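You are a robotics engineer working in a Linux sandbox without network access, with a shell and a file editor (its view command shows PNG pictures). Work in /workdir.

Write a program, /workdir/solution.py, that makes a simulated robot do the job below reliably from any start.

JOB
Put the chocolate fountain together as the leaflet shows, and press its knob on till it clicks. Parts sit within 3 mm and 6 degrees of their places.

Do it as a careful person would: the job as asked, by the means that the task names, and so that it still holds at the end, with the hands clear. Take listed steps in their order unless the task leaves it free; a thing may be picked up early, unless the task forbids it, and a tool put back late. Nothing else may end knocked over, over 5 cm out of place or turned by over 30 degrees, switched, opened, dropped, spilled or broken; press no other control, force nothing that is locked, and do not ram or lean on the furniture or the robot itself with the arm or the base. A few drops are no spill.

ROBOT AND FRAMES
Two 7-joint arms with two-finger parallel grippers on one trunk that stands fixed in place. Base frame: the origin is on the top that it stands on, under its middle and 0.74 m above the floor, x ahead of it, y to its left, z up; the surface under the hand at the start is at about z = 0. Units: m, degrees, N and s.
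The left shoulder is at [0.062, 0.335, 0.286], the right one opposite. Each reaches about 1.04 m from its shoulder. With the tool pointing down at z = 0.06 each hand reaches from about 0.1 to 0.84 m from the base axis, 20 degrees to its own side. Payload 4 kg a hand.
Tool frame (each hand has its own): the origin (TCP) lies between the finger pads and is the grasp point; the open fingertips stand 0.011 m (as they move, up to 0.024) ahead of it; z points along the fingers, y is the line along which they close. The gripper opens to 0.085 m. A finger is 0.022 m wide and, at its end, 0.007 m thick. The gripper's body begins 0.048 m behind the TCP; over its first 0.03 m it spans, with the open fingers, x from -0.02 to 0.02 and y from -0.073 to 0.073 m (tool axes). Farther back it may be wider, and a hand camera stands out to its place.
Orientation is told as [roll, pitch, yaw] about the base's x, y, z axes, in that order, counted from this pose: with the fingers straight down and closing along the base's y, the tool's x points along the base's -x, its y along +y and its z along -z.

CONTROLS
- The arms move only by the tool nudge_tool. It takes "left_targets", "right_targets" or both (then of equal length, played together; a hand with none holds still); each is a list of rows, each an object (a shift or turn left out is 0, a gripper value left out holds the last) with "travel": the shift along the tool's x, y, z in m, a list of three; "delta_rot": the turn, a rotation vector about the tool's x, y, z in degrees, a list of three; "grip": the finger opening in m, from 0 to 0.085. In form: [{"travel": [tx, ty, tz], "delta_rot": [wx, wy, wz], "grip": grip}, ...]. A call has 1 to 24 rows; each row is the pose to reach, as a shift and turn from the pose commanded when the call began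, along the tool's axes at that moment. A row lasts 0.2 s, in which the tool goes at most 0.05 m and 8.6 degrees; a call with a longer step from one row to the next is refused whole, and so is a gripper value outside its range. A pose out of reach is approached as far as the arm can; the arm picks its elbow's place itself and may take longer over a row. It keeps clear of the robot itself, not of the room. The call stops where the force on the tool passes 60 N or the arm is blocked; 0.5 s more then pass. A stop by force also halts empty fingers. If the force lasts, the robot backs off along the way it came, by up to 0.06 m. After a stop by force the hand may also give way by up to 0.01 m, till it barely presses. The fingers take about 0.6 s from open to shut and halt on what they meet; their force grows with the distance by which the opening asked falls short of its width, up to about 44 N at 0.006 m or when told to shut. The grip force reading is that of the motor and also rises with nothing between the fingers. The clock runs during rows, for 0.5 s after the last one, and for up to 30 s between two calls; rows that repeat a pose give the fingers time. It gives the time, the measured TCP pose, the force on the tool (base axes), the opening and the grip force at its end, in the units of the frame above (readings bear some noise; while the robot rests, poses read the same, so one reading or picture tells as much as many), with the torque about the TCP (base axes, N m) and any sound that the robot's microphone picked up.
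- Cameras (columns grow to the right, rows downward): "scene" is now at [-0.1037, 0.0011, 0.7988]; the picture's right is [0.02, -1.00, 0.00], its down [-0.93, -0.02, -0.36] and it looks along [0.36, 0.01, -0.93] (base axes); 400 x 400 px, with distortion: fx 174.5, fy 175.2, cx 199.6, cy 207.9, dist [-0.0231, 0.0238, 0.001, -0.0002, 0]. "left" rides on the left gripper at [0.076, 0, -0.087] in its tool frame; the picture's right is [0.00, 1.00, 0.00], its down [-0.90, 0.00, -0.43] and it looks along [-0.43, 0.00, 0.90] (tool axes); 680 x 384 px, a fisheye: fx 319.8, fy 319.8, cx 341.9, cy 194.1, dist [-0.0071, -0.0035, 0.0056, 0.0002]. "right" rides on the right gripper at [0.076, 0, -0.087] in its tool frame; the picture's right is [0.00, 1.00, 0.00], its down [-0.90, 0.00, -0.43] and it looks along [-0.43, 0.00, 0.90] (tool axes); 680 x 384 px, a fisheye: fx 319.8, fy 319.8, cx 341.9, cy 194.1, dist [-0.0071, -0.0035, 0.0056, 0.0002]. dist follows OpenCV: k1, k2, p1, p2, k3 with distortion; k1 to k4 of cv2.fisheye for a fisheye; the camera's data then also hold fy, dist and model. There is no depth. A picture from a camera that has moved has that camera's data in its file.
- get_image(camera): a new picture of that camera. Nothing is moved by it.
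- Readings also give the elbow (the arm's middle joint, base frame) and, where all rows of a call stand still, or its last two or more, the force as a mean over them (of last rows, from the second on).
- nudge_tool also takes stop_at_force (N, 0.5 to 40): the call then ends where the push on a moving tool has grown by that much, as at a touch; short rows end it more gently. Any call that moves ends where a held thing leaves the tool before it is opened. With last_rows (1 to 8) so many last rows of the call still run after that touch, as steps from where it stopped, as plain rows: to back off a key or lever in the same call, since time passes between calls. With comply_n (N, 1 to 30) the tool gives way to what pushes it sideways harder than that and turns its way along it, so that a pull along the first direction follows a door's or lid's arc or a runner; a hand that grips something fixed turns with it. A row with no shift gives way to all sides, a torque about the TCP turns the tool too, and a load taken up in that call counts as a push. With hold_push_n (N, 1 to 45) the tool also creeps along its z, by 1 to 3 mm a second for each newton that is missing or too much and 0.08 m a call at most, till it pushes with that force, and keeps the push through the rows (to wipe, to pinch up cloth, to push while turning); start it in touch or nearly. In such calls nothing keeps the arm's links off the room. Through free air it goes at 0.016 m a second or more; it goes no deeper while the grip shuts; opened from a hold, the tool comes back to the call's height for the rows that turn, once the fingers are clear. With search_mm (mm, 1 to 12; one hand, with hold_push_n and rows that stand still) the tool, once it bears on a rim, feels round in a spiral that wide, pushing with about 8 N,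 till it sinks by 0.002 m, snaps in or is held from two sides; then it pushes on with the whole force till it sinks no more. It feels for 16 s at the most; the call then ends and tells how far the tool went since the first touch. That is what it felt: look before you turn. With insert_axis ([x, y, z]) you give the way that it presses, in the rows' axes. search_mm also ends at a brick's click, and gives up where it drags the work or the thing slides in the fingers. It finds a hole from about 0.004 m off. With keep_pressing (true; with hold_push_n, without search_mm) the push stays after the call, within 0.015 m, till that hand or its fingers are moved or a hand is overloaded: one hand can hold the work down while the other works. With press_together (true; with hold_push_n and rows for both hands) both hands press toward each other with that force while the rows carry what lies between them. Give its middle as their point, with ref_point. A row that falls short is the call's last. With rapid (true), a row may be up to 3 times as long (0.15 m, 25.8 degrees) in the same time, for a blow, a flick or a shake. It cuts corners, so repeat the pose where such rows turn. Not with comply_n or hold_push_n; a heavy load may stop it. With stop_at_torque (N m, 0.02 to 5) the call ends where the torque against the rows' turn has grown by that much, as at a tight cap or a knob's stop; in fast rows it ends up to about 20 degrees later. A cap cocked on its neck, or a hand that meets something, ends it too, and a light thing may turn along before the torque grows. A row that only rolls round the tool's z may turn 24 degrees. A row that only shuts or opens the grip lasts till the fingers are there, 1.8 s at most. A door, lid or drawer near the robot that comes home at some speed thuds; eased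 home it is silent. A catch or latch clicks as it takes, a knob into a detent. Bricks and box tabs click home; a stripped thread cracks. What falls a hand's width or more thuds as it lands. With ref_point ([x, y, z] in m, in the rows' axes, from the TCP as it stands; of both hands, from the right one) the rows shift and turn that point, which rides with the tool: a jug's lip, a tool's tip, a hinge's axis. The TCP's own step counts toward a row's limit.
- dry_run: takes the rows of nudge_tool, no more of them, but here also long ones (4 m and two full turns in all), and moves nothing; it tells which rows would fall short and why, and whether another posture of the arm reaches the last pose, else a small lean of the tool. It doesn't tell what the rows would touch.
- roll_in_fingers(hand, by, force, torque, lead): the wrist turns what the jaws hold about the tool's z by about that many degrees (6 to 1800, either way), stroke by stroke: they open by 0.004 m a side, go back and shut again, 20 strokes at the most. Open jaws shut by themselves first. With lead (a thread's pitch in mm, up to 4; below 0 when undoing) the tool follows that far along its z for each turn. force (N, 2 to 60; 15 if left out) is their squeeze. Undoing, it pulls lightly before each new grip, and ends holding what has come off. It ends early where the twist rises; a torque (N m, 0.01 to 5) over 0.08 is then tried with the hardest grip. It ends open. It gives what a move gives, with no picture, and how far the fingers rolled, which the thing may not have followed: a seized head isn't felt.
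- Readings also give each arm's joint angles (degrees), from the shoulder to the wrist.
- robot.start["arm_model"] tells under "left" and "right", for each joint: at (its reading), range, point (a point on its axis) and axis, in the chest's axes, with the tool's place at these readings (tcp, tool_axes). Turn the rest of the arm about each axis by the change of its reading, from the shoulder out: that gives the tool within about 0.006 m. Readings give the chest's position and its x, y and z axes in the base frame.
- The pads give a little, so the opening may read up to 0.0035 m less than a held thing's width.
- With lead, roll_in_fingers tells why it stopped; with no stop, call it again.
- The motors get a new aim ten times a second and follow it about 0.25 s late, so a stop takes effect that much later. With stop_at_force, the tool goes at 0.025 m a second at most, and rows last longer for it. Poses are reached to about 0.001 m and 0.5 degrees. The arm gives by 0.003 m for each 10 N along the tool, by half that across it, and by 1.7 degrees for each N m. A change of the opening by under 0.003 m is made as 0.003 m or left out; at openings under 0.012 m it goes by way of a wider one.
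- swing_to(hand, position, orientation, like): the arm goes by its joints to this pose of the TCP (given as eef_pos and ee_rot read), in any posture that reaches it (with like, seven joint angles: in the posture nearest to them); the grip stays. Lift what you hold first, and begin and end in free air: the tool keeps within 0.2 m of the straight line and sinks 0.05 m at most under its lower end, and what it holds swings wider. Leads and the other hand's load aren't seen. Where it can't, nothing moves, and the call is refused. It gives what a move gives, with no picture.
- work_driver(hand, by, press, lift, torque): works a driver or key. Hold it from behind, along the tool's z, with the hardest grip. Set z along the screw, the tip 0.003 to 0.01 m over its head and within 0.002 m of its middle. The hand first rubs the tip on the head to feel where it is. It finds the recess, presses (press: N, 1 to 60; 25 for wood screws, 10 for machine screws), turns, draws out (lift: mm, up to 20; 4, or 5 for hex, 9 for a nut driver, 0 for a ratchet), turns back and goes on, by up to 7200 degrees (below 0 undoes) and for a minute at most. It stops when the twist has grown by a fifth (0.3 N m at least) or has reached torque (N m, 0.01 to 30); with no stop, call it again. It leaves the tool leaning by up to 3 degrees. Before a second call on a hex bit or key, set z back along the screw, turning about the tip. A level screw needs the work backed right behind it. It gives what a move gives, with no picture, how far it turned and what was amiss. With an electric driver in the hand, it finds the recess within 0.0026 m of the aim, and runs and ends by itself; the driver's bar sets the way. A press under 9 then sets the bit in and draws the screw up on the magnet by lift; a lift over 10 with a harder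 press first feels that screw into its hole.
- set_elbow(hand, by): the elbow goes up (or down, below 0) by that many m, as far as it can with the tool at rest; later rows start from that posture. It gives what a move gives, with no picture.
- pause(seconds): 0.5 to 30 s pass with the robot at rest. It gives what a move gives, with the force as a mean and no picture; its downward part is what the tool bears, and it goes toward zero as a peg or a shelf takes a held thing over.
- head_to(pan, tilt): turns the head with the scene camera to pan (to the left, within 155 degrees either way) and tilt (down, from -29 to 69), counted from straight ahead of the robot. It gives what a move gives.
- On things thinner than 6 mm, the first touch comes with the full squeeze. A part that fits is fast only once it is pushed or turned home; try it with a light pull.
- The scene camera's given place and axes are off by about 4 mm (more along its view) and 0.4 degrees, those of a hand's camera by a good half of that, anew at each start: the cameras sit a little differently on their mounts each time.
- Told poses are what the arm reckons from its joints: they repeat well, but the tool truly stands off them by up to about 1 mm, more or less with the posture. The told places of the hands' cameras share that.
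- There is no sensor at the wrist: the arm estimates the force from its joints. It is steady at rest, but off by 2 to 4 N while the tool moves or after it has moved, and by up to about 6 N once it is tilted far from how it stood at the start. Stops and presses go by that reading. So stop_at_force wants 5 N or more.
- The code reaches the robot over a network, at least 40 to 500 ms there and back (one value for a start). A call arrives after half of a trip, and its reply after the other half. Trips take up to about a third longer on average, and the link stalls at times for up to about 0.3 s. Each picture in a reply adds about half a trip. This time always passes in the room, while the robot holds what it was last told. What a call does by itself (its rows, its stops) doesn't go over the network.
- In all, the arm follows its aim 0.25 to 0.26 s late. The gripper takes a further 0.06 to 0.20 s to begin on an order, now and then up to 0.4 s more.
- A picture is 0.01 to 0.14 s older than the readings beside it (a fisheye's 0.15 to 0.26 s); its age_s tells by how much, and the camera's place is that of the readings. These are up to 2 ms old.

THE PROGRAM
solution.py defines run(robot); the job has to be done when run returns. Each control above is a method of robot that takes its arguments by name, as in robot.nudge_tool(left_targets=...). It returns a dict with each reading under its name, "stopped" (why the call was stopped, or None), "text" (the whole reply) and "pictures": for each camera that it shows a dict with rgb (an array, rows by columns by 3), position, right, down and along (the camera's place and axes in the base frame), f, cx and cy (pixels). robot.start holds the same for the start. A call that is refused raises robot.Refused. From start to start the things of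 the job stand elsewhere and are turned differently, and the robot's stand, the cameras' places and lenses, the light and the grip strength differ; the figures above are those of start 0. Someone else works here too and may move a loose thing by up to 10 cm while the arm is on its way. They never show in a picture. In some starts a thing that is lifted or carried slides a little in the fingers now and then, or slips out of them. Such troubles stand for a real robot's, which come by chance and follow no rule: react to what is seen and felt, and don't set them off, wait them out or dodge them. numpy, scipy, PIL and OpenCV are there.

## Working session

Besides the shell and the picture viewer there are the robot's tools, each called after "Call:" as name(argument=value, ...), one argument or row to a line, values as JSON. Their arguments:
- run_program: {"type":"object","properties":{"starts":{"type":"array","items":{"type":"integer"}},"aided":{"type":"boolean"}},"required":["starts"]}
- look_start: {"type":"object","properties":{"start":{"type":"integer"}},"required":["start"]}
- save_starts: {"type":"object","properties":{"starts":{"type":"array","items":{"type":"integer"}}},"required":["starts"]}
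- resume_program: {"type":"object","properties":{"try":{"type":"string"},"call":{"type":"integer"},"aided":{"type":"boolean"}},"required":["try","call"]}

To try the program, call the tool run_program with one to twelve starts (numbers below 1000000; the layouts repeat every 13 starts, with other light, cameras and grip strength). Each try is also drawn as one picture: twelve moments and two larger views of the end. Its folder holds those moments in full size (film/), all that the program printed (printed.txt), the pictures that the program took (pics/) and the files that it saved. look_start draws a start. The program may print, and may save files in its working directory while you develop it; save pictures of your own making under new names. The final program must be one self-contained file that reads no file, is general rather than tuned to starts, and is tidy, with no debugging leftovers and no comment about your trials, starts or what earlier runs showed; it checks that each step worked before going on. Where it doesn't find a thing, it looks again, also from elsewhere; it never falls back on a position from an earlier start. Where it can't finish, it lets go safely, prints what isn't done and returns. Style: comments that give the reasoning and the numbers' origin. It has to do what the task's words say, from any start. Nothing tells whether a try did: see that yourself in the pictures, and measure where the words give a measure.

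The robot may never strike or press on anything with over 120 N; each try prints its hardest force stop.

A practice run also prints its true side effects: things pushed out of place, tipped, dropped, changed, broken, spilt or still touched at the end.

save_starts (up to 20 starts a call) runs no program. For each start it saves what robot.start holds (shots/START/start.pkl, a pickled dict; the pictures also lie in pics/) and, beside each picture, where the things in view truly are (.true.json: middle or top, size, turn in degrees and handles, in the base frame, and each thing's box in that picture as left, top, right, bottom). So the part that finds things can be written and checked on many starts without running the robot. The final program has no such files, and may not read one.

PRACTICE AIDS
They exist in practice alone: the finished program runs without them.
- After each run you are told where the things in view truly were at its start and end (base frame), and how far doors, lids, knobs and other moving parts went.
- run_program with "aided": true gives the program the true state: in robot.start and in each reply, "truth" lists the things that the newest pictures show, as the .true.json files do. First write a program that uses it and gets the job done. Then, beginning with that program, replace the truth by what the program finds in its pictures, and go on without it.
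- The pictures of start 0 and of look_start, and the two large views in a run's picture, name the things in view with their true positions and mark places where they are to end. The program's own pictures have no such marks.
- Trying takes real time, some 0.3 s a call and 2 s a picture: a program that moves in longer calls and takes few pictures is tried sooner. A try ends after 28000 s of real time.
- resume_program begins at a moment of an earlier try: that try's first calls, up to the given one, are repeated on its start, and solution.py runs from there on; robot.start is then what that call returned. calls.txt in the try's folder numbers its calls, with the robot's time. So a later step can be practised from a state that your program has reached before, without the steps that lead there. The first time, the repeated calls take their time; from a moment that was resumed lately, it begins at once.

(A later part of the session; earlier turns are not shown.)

View /workdir/pics/p1.png

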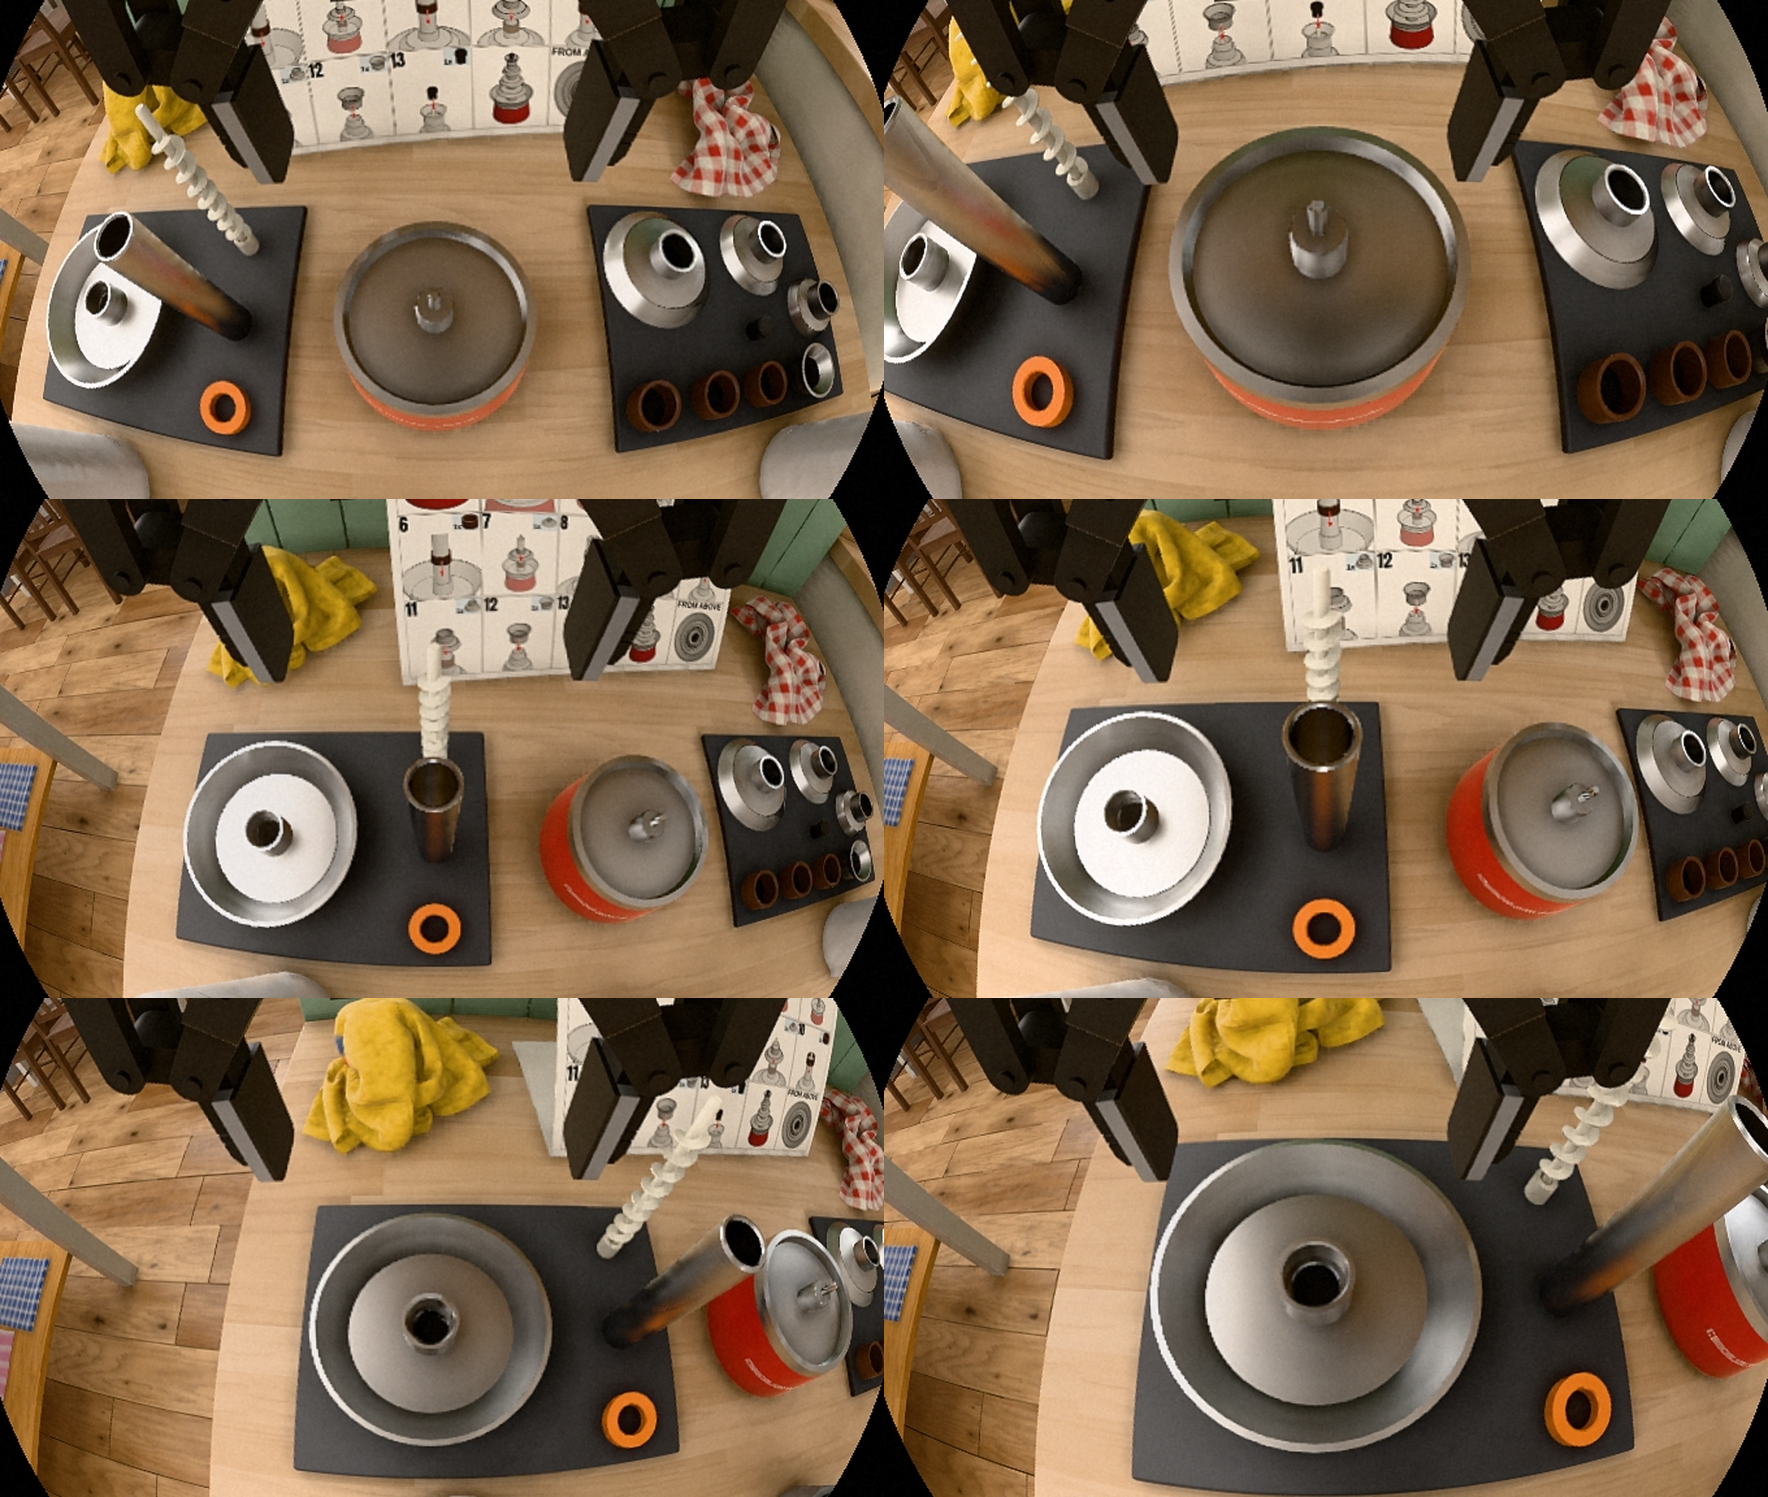

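View /workdir/pics/p2.png

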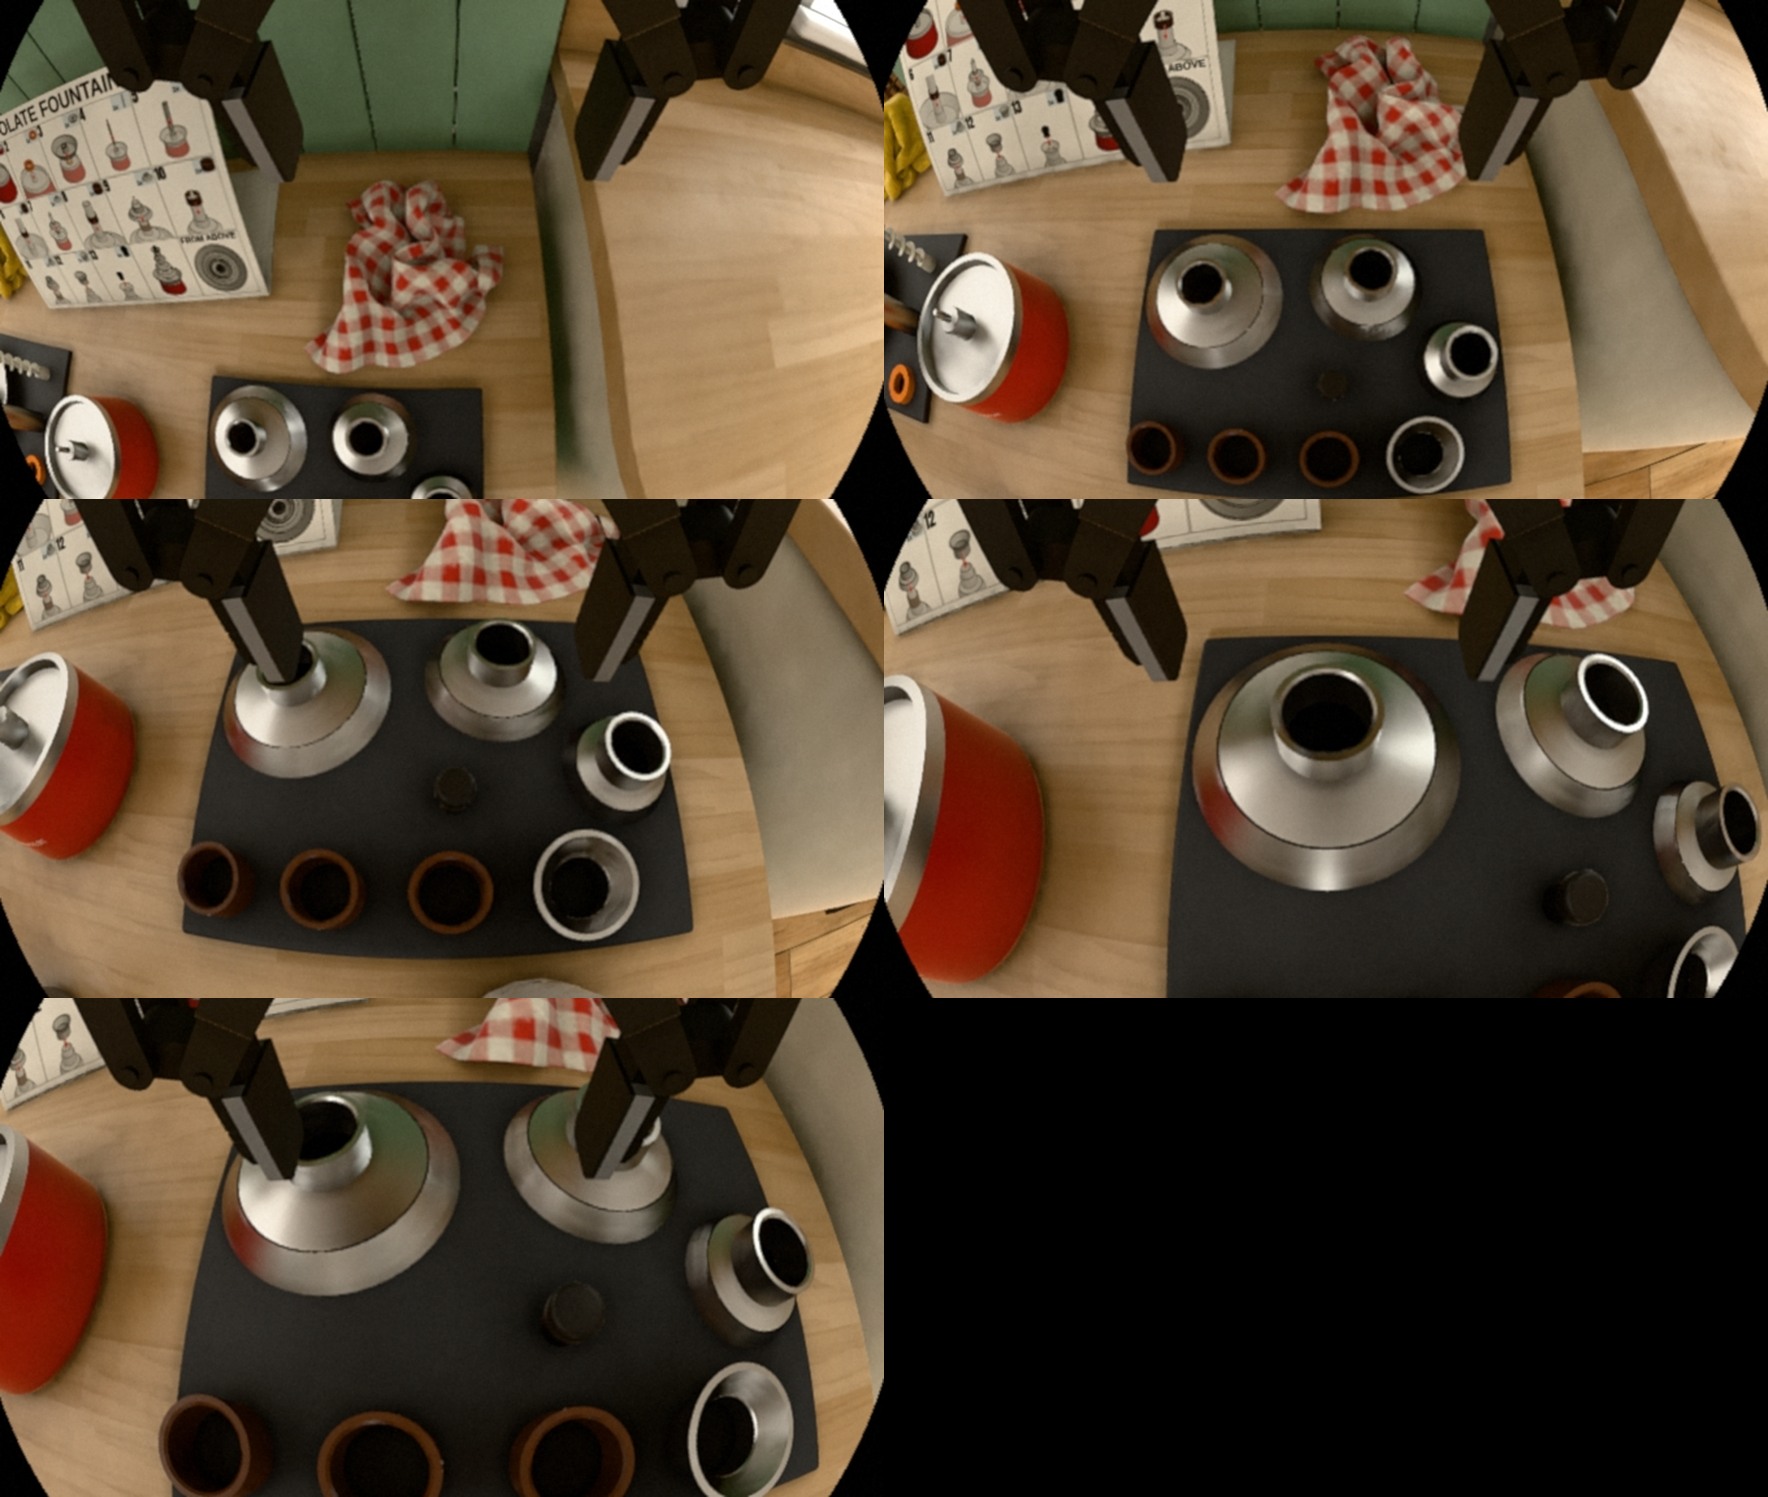

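```bash
cd /workdir; cat > dev/cam.py <<'EOF'
import numpy as np, json, cv2
from PIL import Image
class Cam:
    def __init__(s, d):
        s.p=np.array(d['position'],float); R=np.array([d['right'],d['down'],d['along']],float)
        u,_,vt=np.linalg.svd(R); s.R=u@vt
        s.f=np.array([d['f'],d['fy']]); s.c=np.array([d['cx'],d['cy']]); s.k=np.array(d['dist']); s.fish=d['model']=='fisheye'
        s.rgb=d.get('rgb')
    def project(s,P):
        q=(np.asarray(P,float)-s.p)@s.R.T
        if s.fish:
            r=np.hypot(q[...,0],q[...,1])+1e-12; t=np.arctan2(r,q[...,2]); t2=t*t
            d=t*(1+t2*(s.k[0]+t2*(s.k[1]+t2*(s.k[2]+t2*s.k[3]))))
            return q[...,:2]*(d/r)[...,None]*s.f+s.c
        x=q[...,0]/q[...,2]; y=q[...,1]/q[...,2]; r2=x*x+y*y; k1,k2,p1,p2,k3=s.k
        g=1+r2*(k1+r2*(k2+r2*k3))
        return np.stack([x*g+2*p1*x*y+p2*(r2+2*x*x), y*g+p1*(r2+2*y*y)+2*p2*x*y],-1)*s.f+s.c
    def ray(s,uv):
        m=(np.asarray(uv,float)-s.c)/s.f; d=np.linalg.norm(m,axis=-1)+1e-12; t=d.copy()
        for _ in range(8):
            t2=t*t; t=d/(1+t2*(s.k[0]+t2*(s.k[1]+t2*(s.k[2]+t2*s.k[3]))))
        q=np.concatenate([m*(np.sin(t)/d)[...,None],np.cos(t)[...,None]],-1)
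        return q@s.R
def load(path):
    path=path.replace('.png','')
    d=json.load(open(path+'.json')); d['rgb']=np.array(Image.open(path+'.png').convert('RGB'))
    return Cam(d)
def plane_view(c, origin, eu, ev, ulim, vlim, res=0.0002, gamma=1.0, grid=0.01):
    u=np.arange(ulim[0],ulim[1],res); v=np.arange(vlim[1],vlim[0],-res)
    U,V=np.meshgrid(u,v); P=np.array(origin)+U[...,None]*np.array(eu)+V[...,None]*np.array(ev)
    uv=c.project(P).astype(np.float32)
    im=cv2.remap(c.rgb,uv[...,0],uv[...,1],cv2.INTER_CUBIC)
    im=(255*(im/255.)**gamma).astype(np.uint8)
    if grid:
        for a in np.arange(np.ceil(ulim[0]/grid)*grid,ulim[1],grid):
            x=int(round((a-ulim[0])/res)); im[::6,min(x,im.shape[1]-1)]=(0,255,255); cv2.putText(im,'%d'%round(a*1000),(x+2,12),0,0.35,(255,255,0),1)
        for a in np.arange(np.ceil(vlim[0]/grid)*grid,vlim[1],grid):
            y=int(round((vlim[1]-a)/res)); im[min(y,im.shape[0]-1),::6]=(0,255,255); cv2.putText(im,'%d'%round(a*1000),(2,y-2),0,0.35,(255,255,0),1)
    return im
def side_view(c, xy, rlim, zlim, **k):
    d=np.array([xy[0]-c.p[0],xy[1]-c.p[1],0]); d/=np.linalg.norm(d)
    return plane_view(c,[xy[0],xy[1],0],[d[1],-d[0],0],[0,0,1],(-rlim,rlim),zlim,**k)
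def hcat(ims):
    h=max(i.shape[0] for i in ims)
    return np.hstack([np.pad(i,((0,h-i.shape[0]),(0,4),(0,0))) for i in ims])
def vcat(ims):
    w=max(i.shape[1] for i in ims)
    return np.vstack([np.pad(i,((0,4),(0,w-i.shape[1]),(0,0))) for i in ims])
def save(im,p): Image.fromarray(im).save(p)
EOF
cat > dev/kin.py <<'EOF'
import numpy as np, pickle
from scipy.spatial.transform import Rotation as Rot
R0 = np.diag([-1.0, 1.0, -1.0])
def rot(roll=0, pitch=0, yaw=0):
    return Rot.from_euler('xyz', [roll, pitch, yaw], degrees=True).as_matrix() @ R0
class Kin:
    def __init__(s, start, side):
        m=start['arm_model'][side]; s.at=np.array(m['at']); s.rng=np.array(m['range'])
        s.pt=np.array(m['point'])+np.array(start['chest position']); s.ax=np.array(m['axis']); s.ax/=np.linalg.norm(s.ax,axis=1)[:,None]
        s.tcp=np.array(m['tcp'])+np.array(start['chest position']); s.Rt=np.array(m['tool_axes']).T
    def fk(s,q):
        R=np.eye(3); t=np.zeros(3); P=[];A=[]
        for i in range(7):
            P.append(R@s.pt[i]+t); A.append(R@s.ax[i])
            r=Rot.from_rotvec(s.ax[i]*np.radians(q[i]-s.at[i])).as_matrix()
            t=t+R@(s.pt[i]-r@s.pt[i]); R=R@r
        return R@s.tcp+t, R@s.Rt, np.array(P), np.array(A)
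    def ik(s,p,R,q0,pref=None,it=80):
        q=np.array(q0,float)
        for _ in range(it):
            pp,RR,P,A=s.fk(q)
            e=np.r_[p-pp,0.3*Rot.from_matrix(R@RR.T).as_rotvec()]
            J=np.vstack([np.cross(A,pp-P).T,0.3*A.T])
            Jp=J.T@np.linalg.inv(J@J.T+1e-4*np.eye(6))
            dq=Jp@e
            if pref is not None and _<it-15: dq+=(np.eye(7)-Jp@J)@np.radians(pref-q)*0.3
            dq*=min(1,0.3/(np.abs(dq).max()+1e-9))
            q=np.clip(q+np.degrees(dq),s.rng[:,0]+1,s.rng[:,1]-1)
        return q,np.linalg.norm(e)
if __name__=='__main__':
    d=pickle.load(open('shots/0/start.pkl','rb'))
    for side in ('left','right'):
        k=Kin(d,side); p,R,P,A=k.fk(np.zeros(7)); print(side,p.round(4),R.round(2),P.round(4),A.round(2),sep='\n')
    k=Kin(d,'left'); print(k.fk([47.4, 36.0, -19.4, 92.8, 39.3, 50.0, 92.5])[:2], rot(0.1,-20.1,-0.1))
EOF
python3 dev/kin.py
```

```text
left
[0.0601 0.3285 1.3307]
[[-1. -0.  0.]
 [ 0. -1.  0.]
 [ 0.  0.  1.]]
[[0.06   0.3299 0.1576]
 [0.06   0.3352 0.2859]
 [0.06   0.3416 0.4963]
 [0.06   0.3353 0.7067]
 [0.06   0.3289 0.9152]
 [0.06   0.3287 1.0212]
 [0.06   0.3285 1.1887]]
[[ 0.  0. -1.]
 [ 0.  1.  0.]
 [ 0.  0.  1.]
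 [ 0.  1.  0.]
 [ 0.  0.  1.]
 [ 0.  1. -0.]
 [ 0.  0.  1.]]
right
[ 0.0602 -0.3286  1.3305]
[[-1. -0.  0.]
 [ 0. -1.  0.]
 [ 0.  0.  1.]]
[[ 0.06   -0.3301  0.1576]
 [ 0.06   -0.3355  0.2859]
 [ 0.06   -0.3419  0.4963]
 [ 0.06   -0.3354  0.7067]
 [ 0.0601 -0.329   0.915 ]
 [ 0.06   -0.3288  1.021 ]
 [ 0.0601 -0.3286  1.1885]]
[[ 0.  0.  1.]
 [ 0.  1.  0.]
 [-0. -0. -1.]
 [ 0.  1. -0.]
 [-0. -0. -1.]
 [ 0.  1. -0.]
 [-0. -0. -1.]]
(array([ 0.41025171, -0.08969452,  0.1515352 ]), array([[-9.39058205e-01,  1.10823925e-04,  3.43758406e-01],
       [ 6.56504428e-04,  9.99998926e-01,  1.47178550e-03],
       [-3.43757920e-01,  1.60774072e-03, -9.39057246e-01]])) [[-0.93909282  0.00114553  0.34366169]
 [ 0.00163903  0.999998    0.00114553]
 [-0.34365969  0.00163903 -0.93909282]]
```

```bash
cd /workdir; cat > dev/v1.py <<'EOF'
import sys; sys.path.insert(0,'dev')
from cam import *
P='runs/002_start0/pics/'
a=side_view(load(P+'037_right'),(0.225,0.023),0.085,(-0.02,0.14),res=0.0003)
b=side_view(load(P+'021_left'),(0.305,0.197),0.025,(0.0,0.21),res=0.0003)
c=side_view(load(P+'031_left'),(0.305,0.197),0.025,(0.0,0.21),res=0.0003)
d=side_view(load(P+'029_left'),(0.305,0.197),0.025,(0.0,0.21),res=0.0003)
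e=side_view(load(P+'029_left'),(0.23,0.197),0.03,(0.0,0.21),res=0.0003)
f=side_view(load(P+'021_left'),(0.225,0.023),0.03,(0.05,0.14),res=0.00015)
save(hcat([a,b,c,d,e,f]),'pics/sv.png')
EOF
python3 dev/v1.py
```

```text
(no output)
```

View /workdir/pics/sv.png

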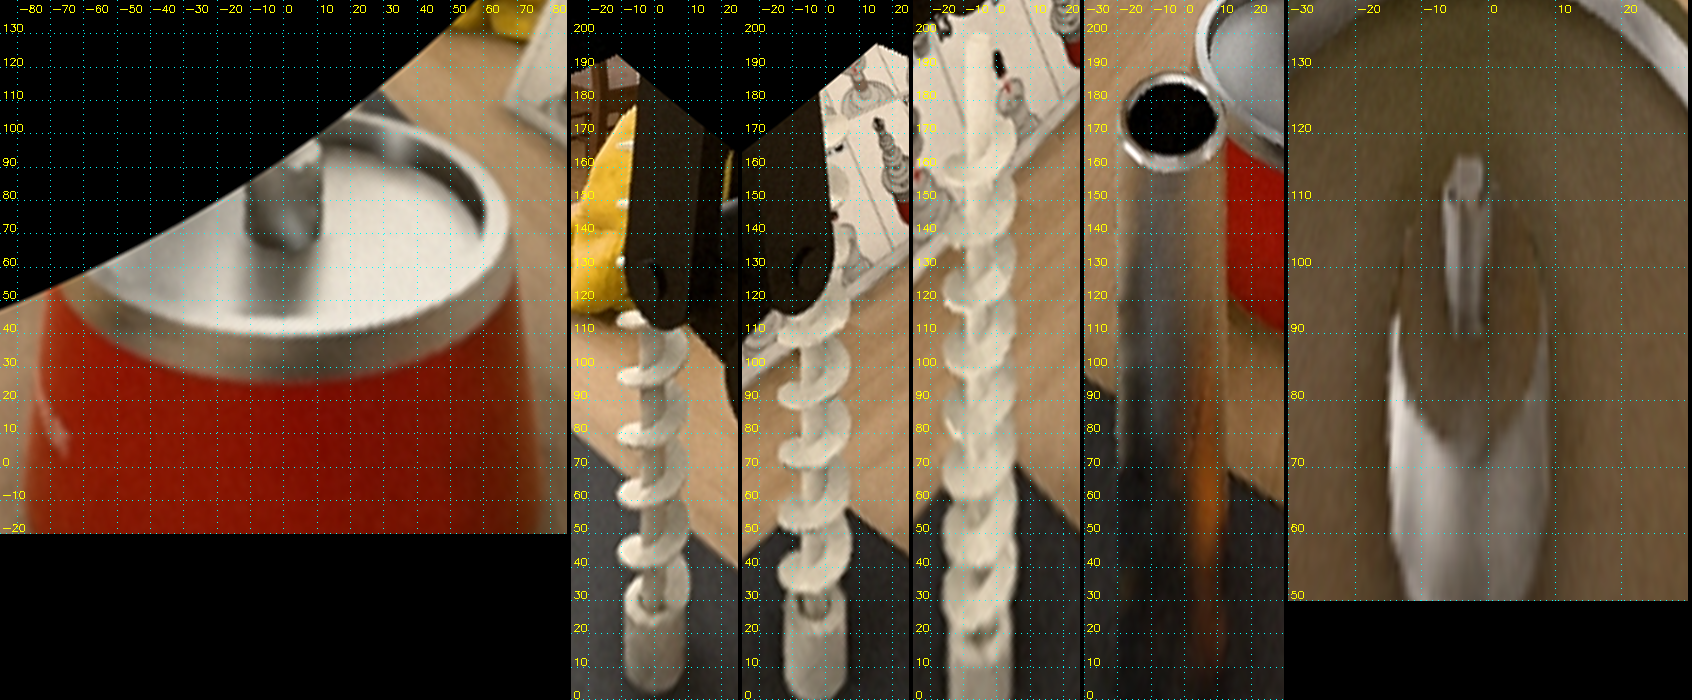

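```bash
cd /workdir; cat > dev/base1.py <<'EOF'
import numpy as np, cv2, pickle, time, json
from scipy.spatial.transform import Rotation as Rot
R0 = np.diag([-1.0, 1.0, -1.0])
CAM = np.array([0.076, 0, -0.087])
def rot(roll=0, pitch=0, yaw=0):
    return Rot.from_euler('xyz', [roll, pitch, yaw], degrees=True).as_matrix() @ R0
def euler(R):
    return [float(a) for a in Rot.from_matrix(R @ R0).as_euler('xyz', degrees=True)]
def att(b, t):
    b, t = np.radians([b, t]); h = np.array([np.cos(b), np.sin(b), 0]); up = np.array([0, 0, 1.])
    x = np.cos(t) * h - np.sin(t) * up; z = -np.sin(t) * h - np.cos(t) * up
    return np.column_stack([x, np.cross(z, x), z])
def hd(b): return np.array([np.cos(np.radians(b)), np.sin(np.radians(b)), 0])
LOG = []
class Arm:
    def __init__(s, robot, side):
        s.r = robot; s.side = side; s.take(robot.start, 'init')
    def take(s, o, tag=''):
        s.last = o; k = s.side
        s.p = np.array(o[k + '_eef_pos']); s.R = rot(*o[k + '_ee_rot']); s.F = np.array(o[k + '_contact_force']); s.w = o[k + '_gripper_width']
        extra = [l for l in o['text'].split('\n') if not l.startswith(('left', 'right', 'chest', 'head', 't:', 'truth'))]
        print(k[0], tag, 't', o['t'], s.p, o[k + '_ee_rot'], 'F', s.F, 'w', s.w, o[k + '_gripper_force'], 'J', np.round(o[k + '_joint angles']).astype(int), o['stopped'] or '', extra or '')
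        return o
    def rows(s, p, R, step=0.045, astep=8.0, grip=None, n=None):
        d = s.R.T @ (np.array(p) - s.p); w = Rot.from_matrix(s.R.T @ R).as_rotvec(degrees=True)
        n = n or max(1, int(np.ceil(max(np.linalg.norm(d) / step, np.linalg.norm(w) / astep))))
        rows = [dict(travel=list(map(float, d * k / n)), delta_rot=list(map(float, w * k / n))) for k in range(1, n + 1)]
        if grip is not None:
            for r in rows: r['grip'] = grip
        return rows
    def go(s, p, R=None, grip=None, step=0.045, astep=8.0, hold=0, **kw):
        R = s.R if R is None else R
        p = np.array(p, float)
        rows = s.rows(p, R, step, astep, grip)
        if len(rows) + hold > 24:
            w = Rot.from_matrix(s.R.T @ R).as_rotvec()
            o = s.go((s.p + p) / 2, s.R @ Rot.from_rotvec(w / 2).as_matrix(), grip, step, astep, **kw)
            if o['stopped']: return o
            return s.go(p, R, grip, step, astep, hold, **kw)
        rows += [rows[-1]] * hold
        o = s.r.nudge_tool(**{s.side + '_targets': rows}, **kw)
        return s.take(o, 'go %s' % p.round(4))
    def fine(s, p, R=None, **k):
        R = s.R if R is None else R
        s.go(p, R, **k)
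        for _ in range(2):
            if np.linalg.norm(s.p - p) < 0.0004: break
            s.go(p, R)
    def still(s, n=1, grip=None, **kw):
        row = dict(travel=[0, 0, 0])
        if grip is not None: row['grip'] = grip
        return s.take(s.r.nudge_tool(**{s.side + '_targets': [row] * n}, **kw), 'still')
    def swing(s, p, R, like):
        return s.take(s.r.swing_to(hand=s.side, position=list(map(float, p)), orientation=euler(R), like=list(map(float, like))), 'swing')
    def cam_to(s, c, R, **k): return s.go(np.array(c) - R @ CAM, R, **k)
    def pic(s, name):
        o = s.r.get_image(camera=s.side); d = dict(o['pictures'][s.side]); d.update(tcp=s.p.copy(), Rt=s.R.copy(), w=s.w, side=s.side, truth=o.get('truth'))
        pickle.dump(d, open('shot_%s.pkl' % name, 'wb'))
        return o
def truth(o):
    t = o.get('truth'); 
    if isinstance(t, dict): t = t['things']
    return [(x['name'], x['centre'], x.get('tilt')) for x in t if x['name'] not in ('leaflet', 'checked napkin')]
EOF
cat > dev/t1.py <<'EOF'
import sys; sys.path.insert(0,'dev')
from kin import *
from base1 import att, hd, CAM
d=pickle.load(open('shots/0/start.pkl','rb'))
K={s:Kin(d,s) for s in ('left','right')}
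def show(side,p,b,t):
    k=K[side]; R=att(b,t); p=np.array(p); w=p-0.3095*R[:,2]; beta=np.degrees(np.arctan2(w[1]-k.pt[1][1],w[0]-0.06))*(1 if side=='right' else -1)
    best=None
    for j7 in (-90,0,90):
        q0=np.array([beta,10,0,100,0,70,j7.__float__()]); pref=q0.copy()
        q,e=k.ik(p,R,q0,pref)
        if best is None or e<best[1]-1e-4: best=(q,e)
    print(side,p,b,t,best[0].round(0),round(best[1],4))
for a in [('right',[.3,-.25,.3],0,0),('left',[.3,.25,.3],0,0),('right',[.155,.197,.02],180,0),('right',[.155,.197,.02],180,10),('right',[.155,-.285,.03],15,40),('right',[.155,-.153,.03],-20,40),('right',[.283,-.188,.04],-30,40),('right',[.295,-.318,.04],0,40),('right',[.227,-.39,.04],0,40),('right',[.155,-.353,.03],0,25),('right',[.21,-.288,.03],0,20),
  ('right',[.2,0,.13],-45,40),('right',[.2,0,.33],-45,40),('right',[.2,0,.33],-45,0),('left',[.2,0,.47],45,0),('left',[.2,0,.47],45,20),('left',[.235,.352,.04],0,20),('left',[.235,.352,.04],180,-20),('left',[.2,.0,.13],45,20),('left',[.2,.0,.13],135,-20),('left',[.305,.197,.19],0,0),('left',[.23,.197,.17],90,0)]: show(*a)
EOF
python3 dev/t1.py
cat dev/base1.py > solution.py; cat >> solution.py <<'EOF'
def run(robot):
    L = Arm(robot, 'left'); R = Arm(robot, 'right')
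    R.swing([0.32, -0.28, 0.32], att(0, 0), [10, 0, 0, 105, 0, 75, 10])
    L.swing([0.32, 0.28, 0.32], att(0, 0), [10, 0, 0, 105, 0, 75, 10])
    B = np.array([0.225, 0.023, 0]); up = np.array([0, 0, 1.])
    for A, sg, n in ((R, -1, 'R'), (L, 1, 'L')):
        k = 0
        A.pic(n + 'home')
        for b, t, r, z in ((0, 0, .1, .4), (45, -10, .06, .36), (90, -20, .03, .36), (30, -25, 0.0, .27), (30, 0, .08, .24), (30, 25, .13, .19), (30, 45, .14, .135), (-10, 45, .14, .135), (-10, 10, .1, .26), (-70, 0, .08, .3), (-120, 0, .08, .35), (-40, 0, .1, .4)):
            A.cam_to(B + r * hd(sg * b) + z * up, att(sg * b, t)); A.pic(n + 'base%d' % k); k += 1
        A.go([0.32, sg * 0.28, 0.32], att(0, 0))
    k = 0
    for c, b, t in (([.30, -.28, .30], 0, 0), ([.25, -.26, .22], 0, 0), ([.28, -.25, .16], 0, 20), ([.27, -.25, .11], 0, 40), ([.40, -.19, .11], 0, 40), ([.40, -.32, .11], 0, 40), ([.40, -.32, .085], 0, 50), ([.34, -.40, .085], 0, 45), ([.30, -.36, .16], 0, 20), ([.30, -.28, .30], 0, 0)):
        R.cam_to(c, att(b, t)); R.pic('Rb%d' % k); k += 1
    k = 0
    for c, b, t in (([.30, .3, .38], 0, 0), ([.30, .36, .24], 0, 0), ([.35, .36, .16], 0, 25), ([.37, .36, .10], 0, 45), ([.37, .36, .2], 0, 45), ([.40, .30, .22], 45, 40), ([.40, .30, .32], 45, 20), ([.30, .2, .36], 0, 0), ([.23, .2, .36], 0, -15)):
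        L.cam_to(c, att(b, t)); L.pic('Lb%d' % k); k += 1
    L.go([0.25, 0.12, 0.32], att(90, 45)); R.go([0.25, -0.08, 0.30], att(0, 0)); L.pic('seeR0'); R.go([0.25, -0.08, 0.27], att(0, 40), grip=0.041); L.pic('seeR1')
    L.go([0.30, 0.08, 0.34], att(90, 60)); L.pic('seeR2')
EOF
```

```text
right [ 0.3  -0.25  0.3 ] 0 0 [ 24.  -7.   5. 114.   1.  72. -19.] 0.0
left [0.3  0.25 0.3 ] 0 0 [ 25.  -7.   6. 114.   1.  72. -19.] 0.0
right [0.155 0.197 0.02 ] 180 0 [ 66.  53. -24.  87.  27.  47.  80.] 0.0
right [0.155 0.197 0.02 ] 180 10 [ 76.  51. -16.  88.  32.  46.  70.] 0.0
right [ 0.155 -0.285  0.03 ] 15 40 [ -2.  50. -28. 133.  22.  44. -31.] 0.0
right [ 0.155 -0.153  0.03 ] -20 40 [ -6.  54. -37. 133.   2.  30. -49.] 0.0
right [ 0.283 -0.188  0.04 ] -30 40 [-15.  51. -30. 116.  -3.  49. -39.] 0.0
right [ 0.295 -0.318  0.04 ] 0 40 [-15.  52. -25. 109.  16.  65. -20.] 0.0
right [ 0.227 -0.39   0.04 ] 0 40 [-27.  49. -25. 121.  24.  58. -18.] 0.0
right [ 0.155 -0.353  0.03 ] 0 25 [-25.  40. -25. 144.  38.  27. -37.] 0.0348
right [ 0.21  -0.288  0.03 ] 0 20 [-11.  38. -27. 141.  27.  27. -40.] 0.0
right [0.2  0.   0.13] -45 40 [ 14.  33. -27. 125. -43.  39. -46.] 0.0
right [0.2  0.   0.33] -45 40 [ 30.   8.  -5. 108. -40.  77. -66.] 0.0
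right [0.2  0.   0.33] -45 0 [  68.    7.    2.   95.   -0.   78. -112.] 0.0
left [0.2  0.   0.47] 45 0 [  69.    7.    3.   69.   -0.  104. -111.] 0.0
left [0.2  0.   0.47] 45 20 [ 50.   3.  -0.  77. -20.  98. -98.] 0.0
left [0.235 0.352 0.04 ] 0 20 [-25.  36. -28. 137.  29.  35. -28.] 0.0
left [0.235 0.352 0.04 ] 180 -20 [  16.   35.   29.  138.  -23.   33. -148.] 0.0
left [0.2  0.   0.13] 45 20 [ 41.  22. -11. 123. -27.  36. -74.] 0.0
left [0.2  0.   0.13] 135 -20 [ 31.  44. -51.  99.  24.  70. 135.] 0.0
left [0.305 0.197 0.19 ] 0 0 [ 23.   6.  -5. 125.   1.  49. -29.] 0.0
left [0.23  0.197 0.17 ] 90 0 [  38.   -0.   -0.  136.   -0.   44. -128.] 0.0
```

Call:
run_program(
  starts=[0],
  aided=true,
)

```text
start 0: the program ran to its end; ended at 104 s after 99 calls; force stops 0; side effects: none; picture: runs/003_start0/film.png
truly, at the start (base frame, m): chocolate fountain base middle [0.225, 0.023, 0.056], turned -108.0 degrees; orange seal ring middle [0.155, 0.197, 0.015], turned -90.0 degrees; fountain basin middle [0.235, 0.352, 0.026], turned -90.0 degrees; auger middle [0.305, 0.197, 0.105], turned -90.0 degrees; fountain column middle [0.23, 0.197, 0.095], turned -90.0 degrees; spacer ring middle [0.155, -0.153, 0.021], turned -90.0 degrees; large tier middle [0.283, -0.188, 0.028], turned -90.0 degrees; spacer ring middle [0.155, -0.219, 0.021], turned -90.0 degrees; middle tier middle [0.295, -0.318, 0.028], turned -90.0 degrees; spacer ring middle [0.155, -0.285, 0.021], turned -90.0 degrees; small tier middle [0.227, -0.39, 0.028], turned -90.0 degrees; fountain crown middle [0.155, -0.353, 0.024], turned -90.0 degrees; auger knob middle [0.21, -0.288, 0.022], turned -90.0 degrees; leaflet middle [0.526, 0.033, 0.133], turned -84.0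 degrees; checked napkin middle [0.498, -0.354, 0.022], its own corners [[0.587, -0.297, 0.001], [0.525, -0.405, 0.001], [0.519, -0.43, 0.001], [0.391, -0.235, 0.001]], 26% lying open; tiers board middle [0.235, -0.278, 0.005], turned -90.0 degrees
truly, at the end (base frame, m): chocolate fountain base middle [0.155, 0.06, 0.056], turned -109.0 degrees; orange seal ring middle [0.155, 0.197, 0.015], turned -90.0 degrees; fountain basin middle [0.235, 0.352, 0.026], turned -90.0 degrees; auger middle [0.305, 0.197, 0.105], turned -90.0 degrees; fountain column middle [0.23, 0.197, 0.095], turned -90.0 degrees; spacer ring middle [0.155, -0.153, 0.021], turned -90.0 degrees; large tier middle [0.283, -0.188, 0.028], turned -90.0 degrees; spacer ring middle [0.155, -0.219, 0.021], turned -90.0 degrees; middle tier middle [0.295, -0.318, 0.028], turned -90.0 degrees; spacer ring middle [0.155, -0.285, 0.021], turned -90.0 degrees; small tier middle [0.227, -0.39, 0.028], turned -90.0 degrees; fountain crown middle [0.155, -0.353, 0.024], turned -90.0 degrees; auger knob middle [0.21, -0.288, 0.022], turned -90.0 degrees; tiers board middle [0.235, -0.278, 0.005], turned -90.0 degrees; leaflet middle [0.526, 0.033, 0.133], turned -84.0 degrees; basin board middle [0.235, 0.302, 0.018], turned -90.0 degrees
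117  110  -31   83   45]  
r go [ 0.2845 -0.32    0.0873] t 78.1 [ 0.2843 -0.3204  0.0871] [-0.2, -50.1, -179.5] F [0.9 1.5 0.1] w 0.0851 0.1 J [-147  -64 -121  102  -28   91   44]  
r go [ 0.2247 -0.4     0.0772] t 79.4 [ 0.2248 -0.3987  0.0774] [0.2, -45.2, 179.4] F [ 1.2  1.8 -1.7] w 0.0851 0.0 J [-154  -61 -118  116  -26   74   56]  
r go [ 0.1988 -0.36    0.1042] t 80.8 [ 0.1987 -0.3608  0.1042] [-0.2, -19.6, -179.9] F [ 1.3 -0.1 -1. ] w 0.0851 0.1 J [-138  -37 -103  139  -31   54   60]  
r go [ 0.224 -0.28   0.213] t 82.5 [ 0.2239 -0.279   0.2129] [0.3, -0.2, -179.9] F [ 1.2  0.5 -0.4] w 0.0851 0.0 J [-78 -36 -52 135 -29  72  42]  
l go [0.224 0.3   0.293] t 83.8 [0.2235 0.2991 0.2936] [-0.1, 0.3, -180.0] F [ 1.8 -0.2  0.3] w 0.0851 0.0 J [-41 -24 -30 123 -12  78  16]  
l go [0.224 0.36  0.153] t 85.2 [0.2241 0.3603 0.1527] [0.2, -0.4, -180.0] F [ 0.6 -0.1  2. ] w 0.0851 0.1 J [-44  -4 -31 144  -3  40  16]  
l go [0.2444 0.36   0.1133] t 86.7 [0.2439 0.3603 0.1131] [-0.4, -25.2, 180.0] F [1.3 1.7 0.8] w 0.0851 0.0 J [-28  27 -30 128  16  55 -14]  
l go [0.2547 0.36   0.0922] t 87.9 [0.2553 0.3607 0.0922] [0.3, -44.5, 179.9] F [ 1.7 -0.5  2.3] w 0.0851 0.1 J [-22  46 -25 112  16  72 -15]  
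l go [0.2547 0.36   0.1922] t 89.2 [0.2549 0.3589 0.1929] [0.2, -44.9, 179.8] F [ 1.3  1.8 -0.2] w 0.0851 0.1 J [-24  33 -28 109  10  87 -11]  
l go [0.3193 0.2193 0.2022] t 91.0 [0.3198 0.2192 0.2015] [-1.0, -40.0, -134.6] F [-0.4  2.1  1. ] w 0.0851 0.1 J [-21  28 -24 109 -17  74 -39]  
l go [0.3285 0.2285 0.2642] t 92.2 [0.3279 0.2287 0.264 ] [0.7, -20.1, -135.1] F [1.3 0.8 0.5] w 0.0851 0.0 J [-17  10 -25 109 -12  74 -48]  
l go [0.224 0.2   0.273] t 94.3 [0.2236 0.2011 0.2728] [-0.3, -0.2, -179.8] F [2.1 0.5 0.8] w 0.0851 0.1 J [ -8 -14 -35 122  -8  70 -24]  
l go [0.1791 0.2    0.2563] t 95.3 [0.1796 0.1989 0.2561] [0.1, 15.0, 179.7] F [ 0.5 -0.3 -0.2] w 0.0851 0.1 J [ -3 -34 -36 134 -13  62 -25]  
l go [0.25 0.12 0.32] t 98.8 [0.2507 0.1211 0.3205] [0.1, -45.2, -89.7] F [-1.5  1.9  0.1] w 0.0851 0.1 J [-24 -11 -16 131 -50  75 -62]  
r go [ 0.25 -0.08  0.3 ] t 101.0 [ 0.2493 -0.0803  0.3003] [0.1, 0.1, -179.9] F [1.3 0.1 0.7] w 0.0851 0.0 J [-65 -40 -69 104 -37  92   1]  
r go [ 0.25 -0.08  0.27] t 102.8 [ 0.2507 -0.0797  0.2698] [0.0, -40.3, -180.0] F [ 0.9  1.8 -0.2] w 0.0409 0.1 J [-112  -41 -114   91  -36  114    4]  
l go [0.3  0.08 0.34] t 103.8 [0.2989 0.0795 0.3393] [-0.4, -59.7, -90.1] F [-2.4  2.   0.3] w 0.0851 0.1 J [-21   2 -17 130 -64  73 -51]
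```

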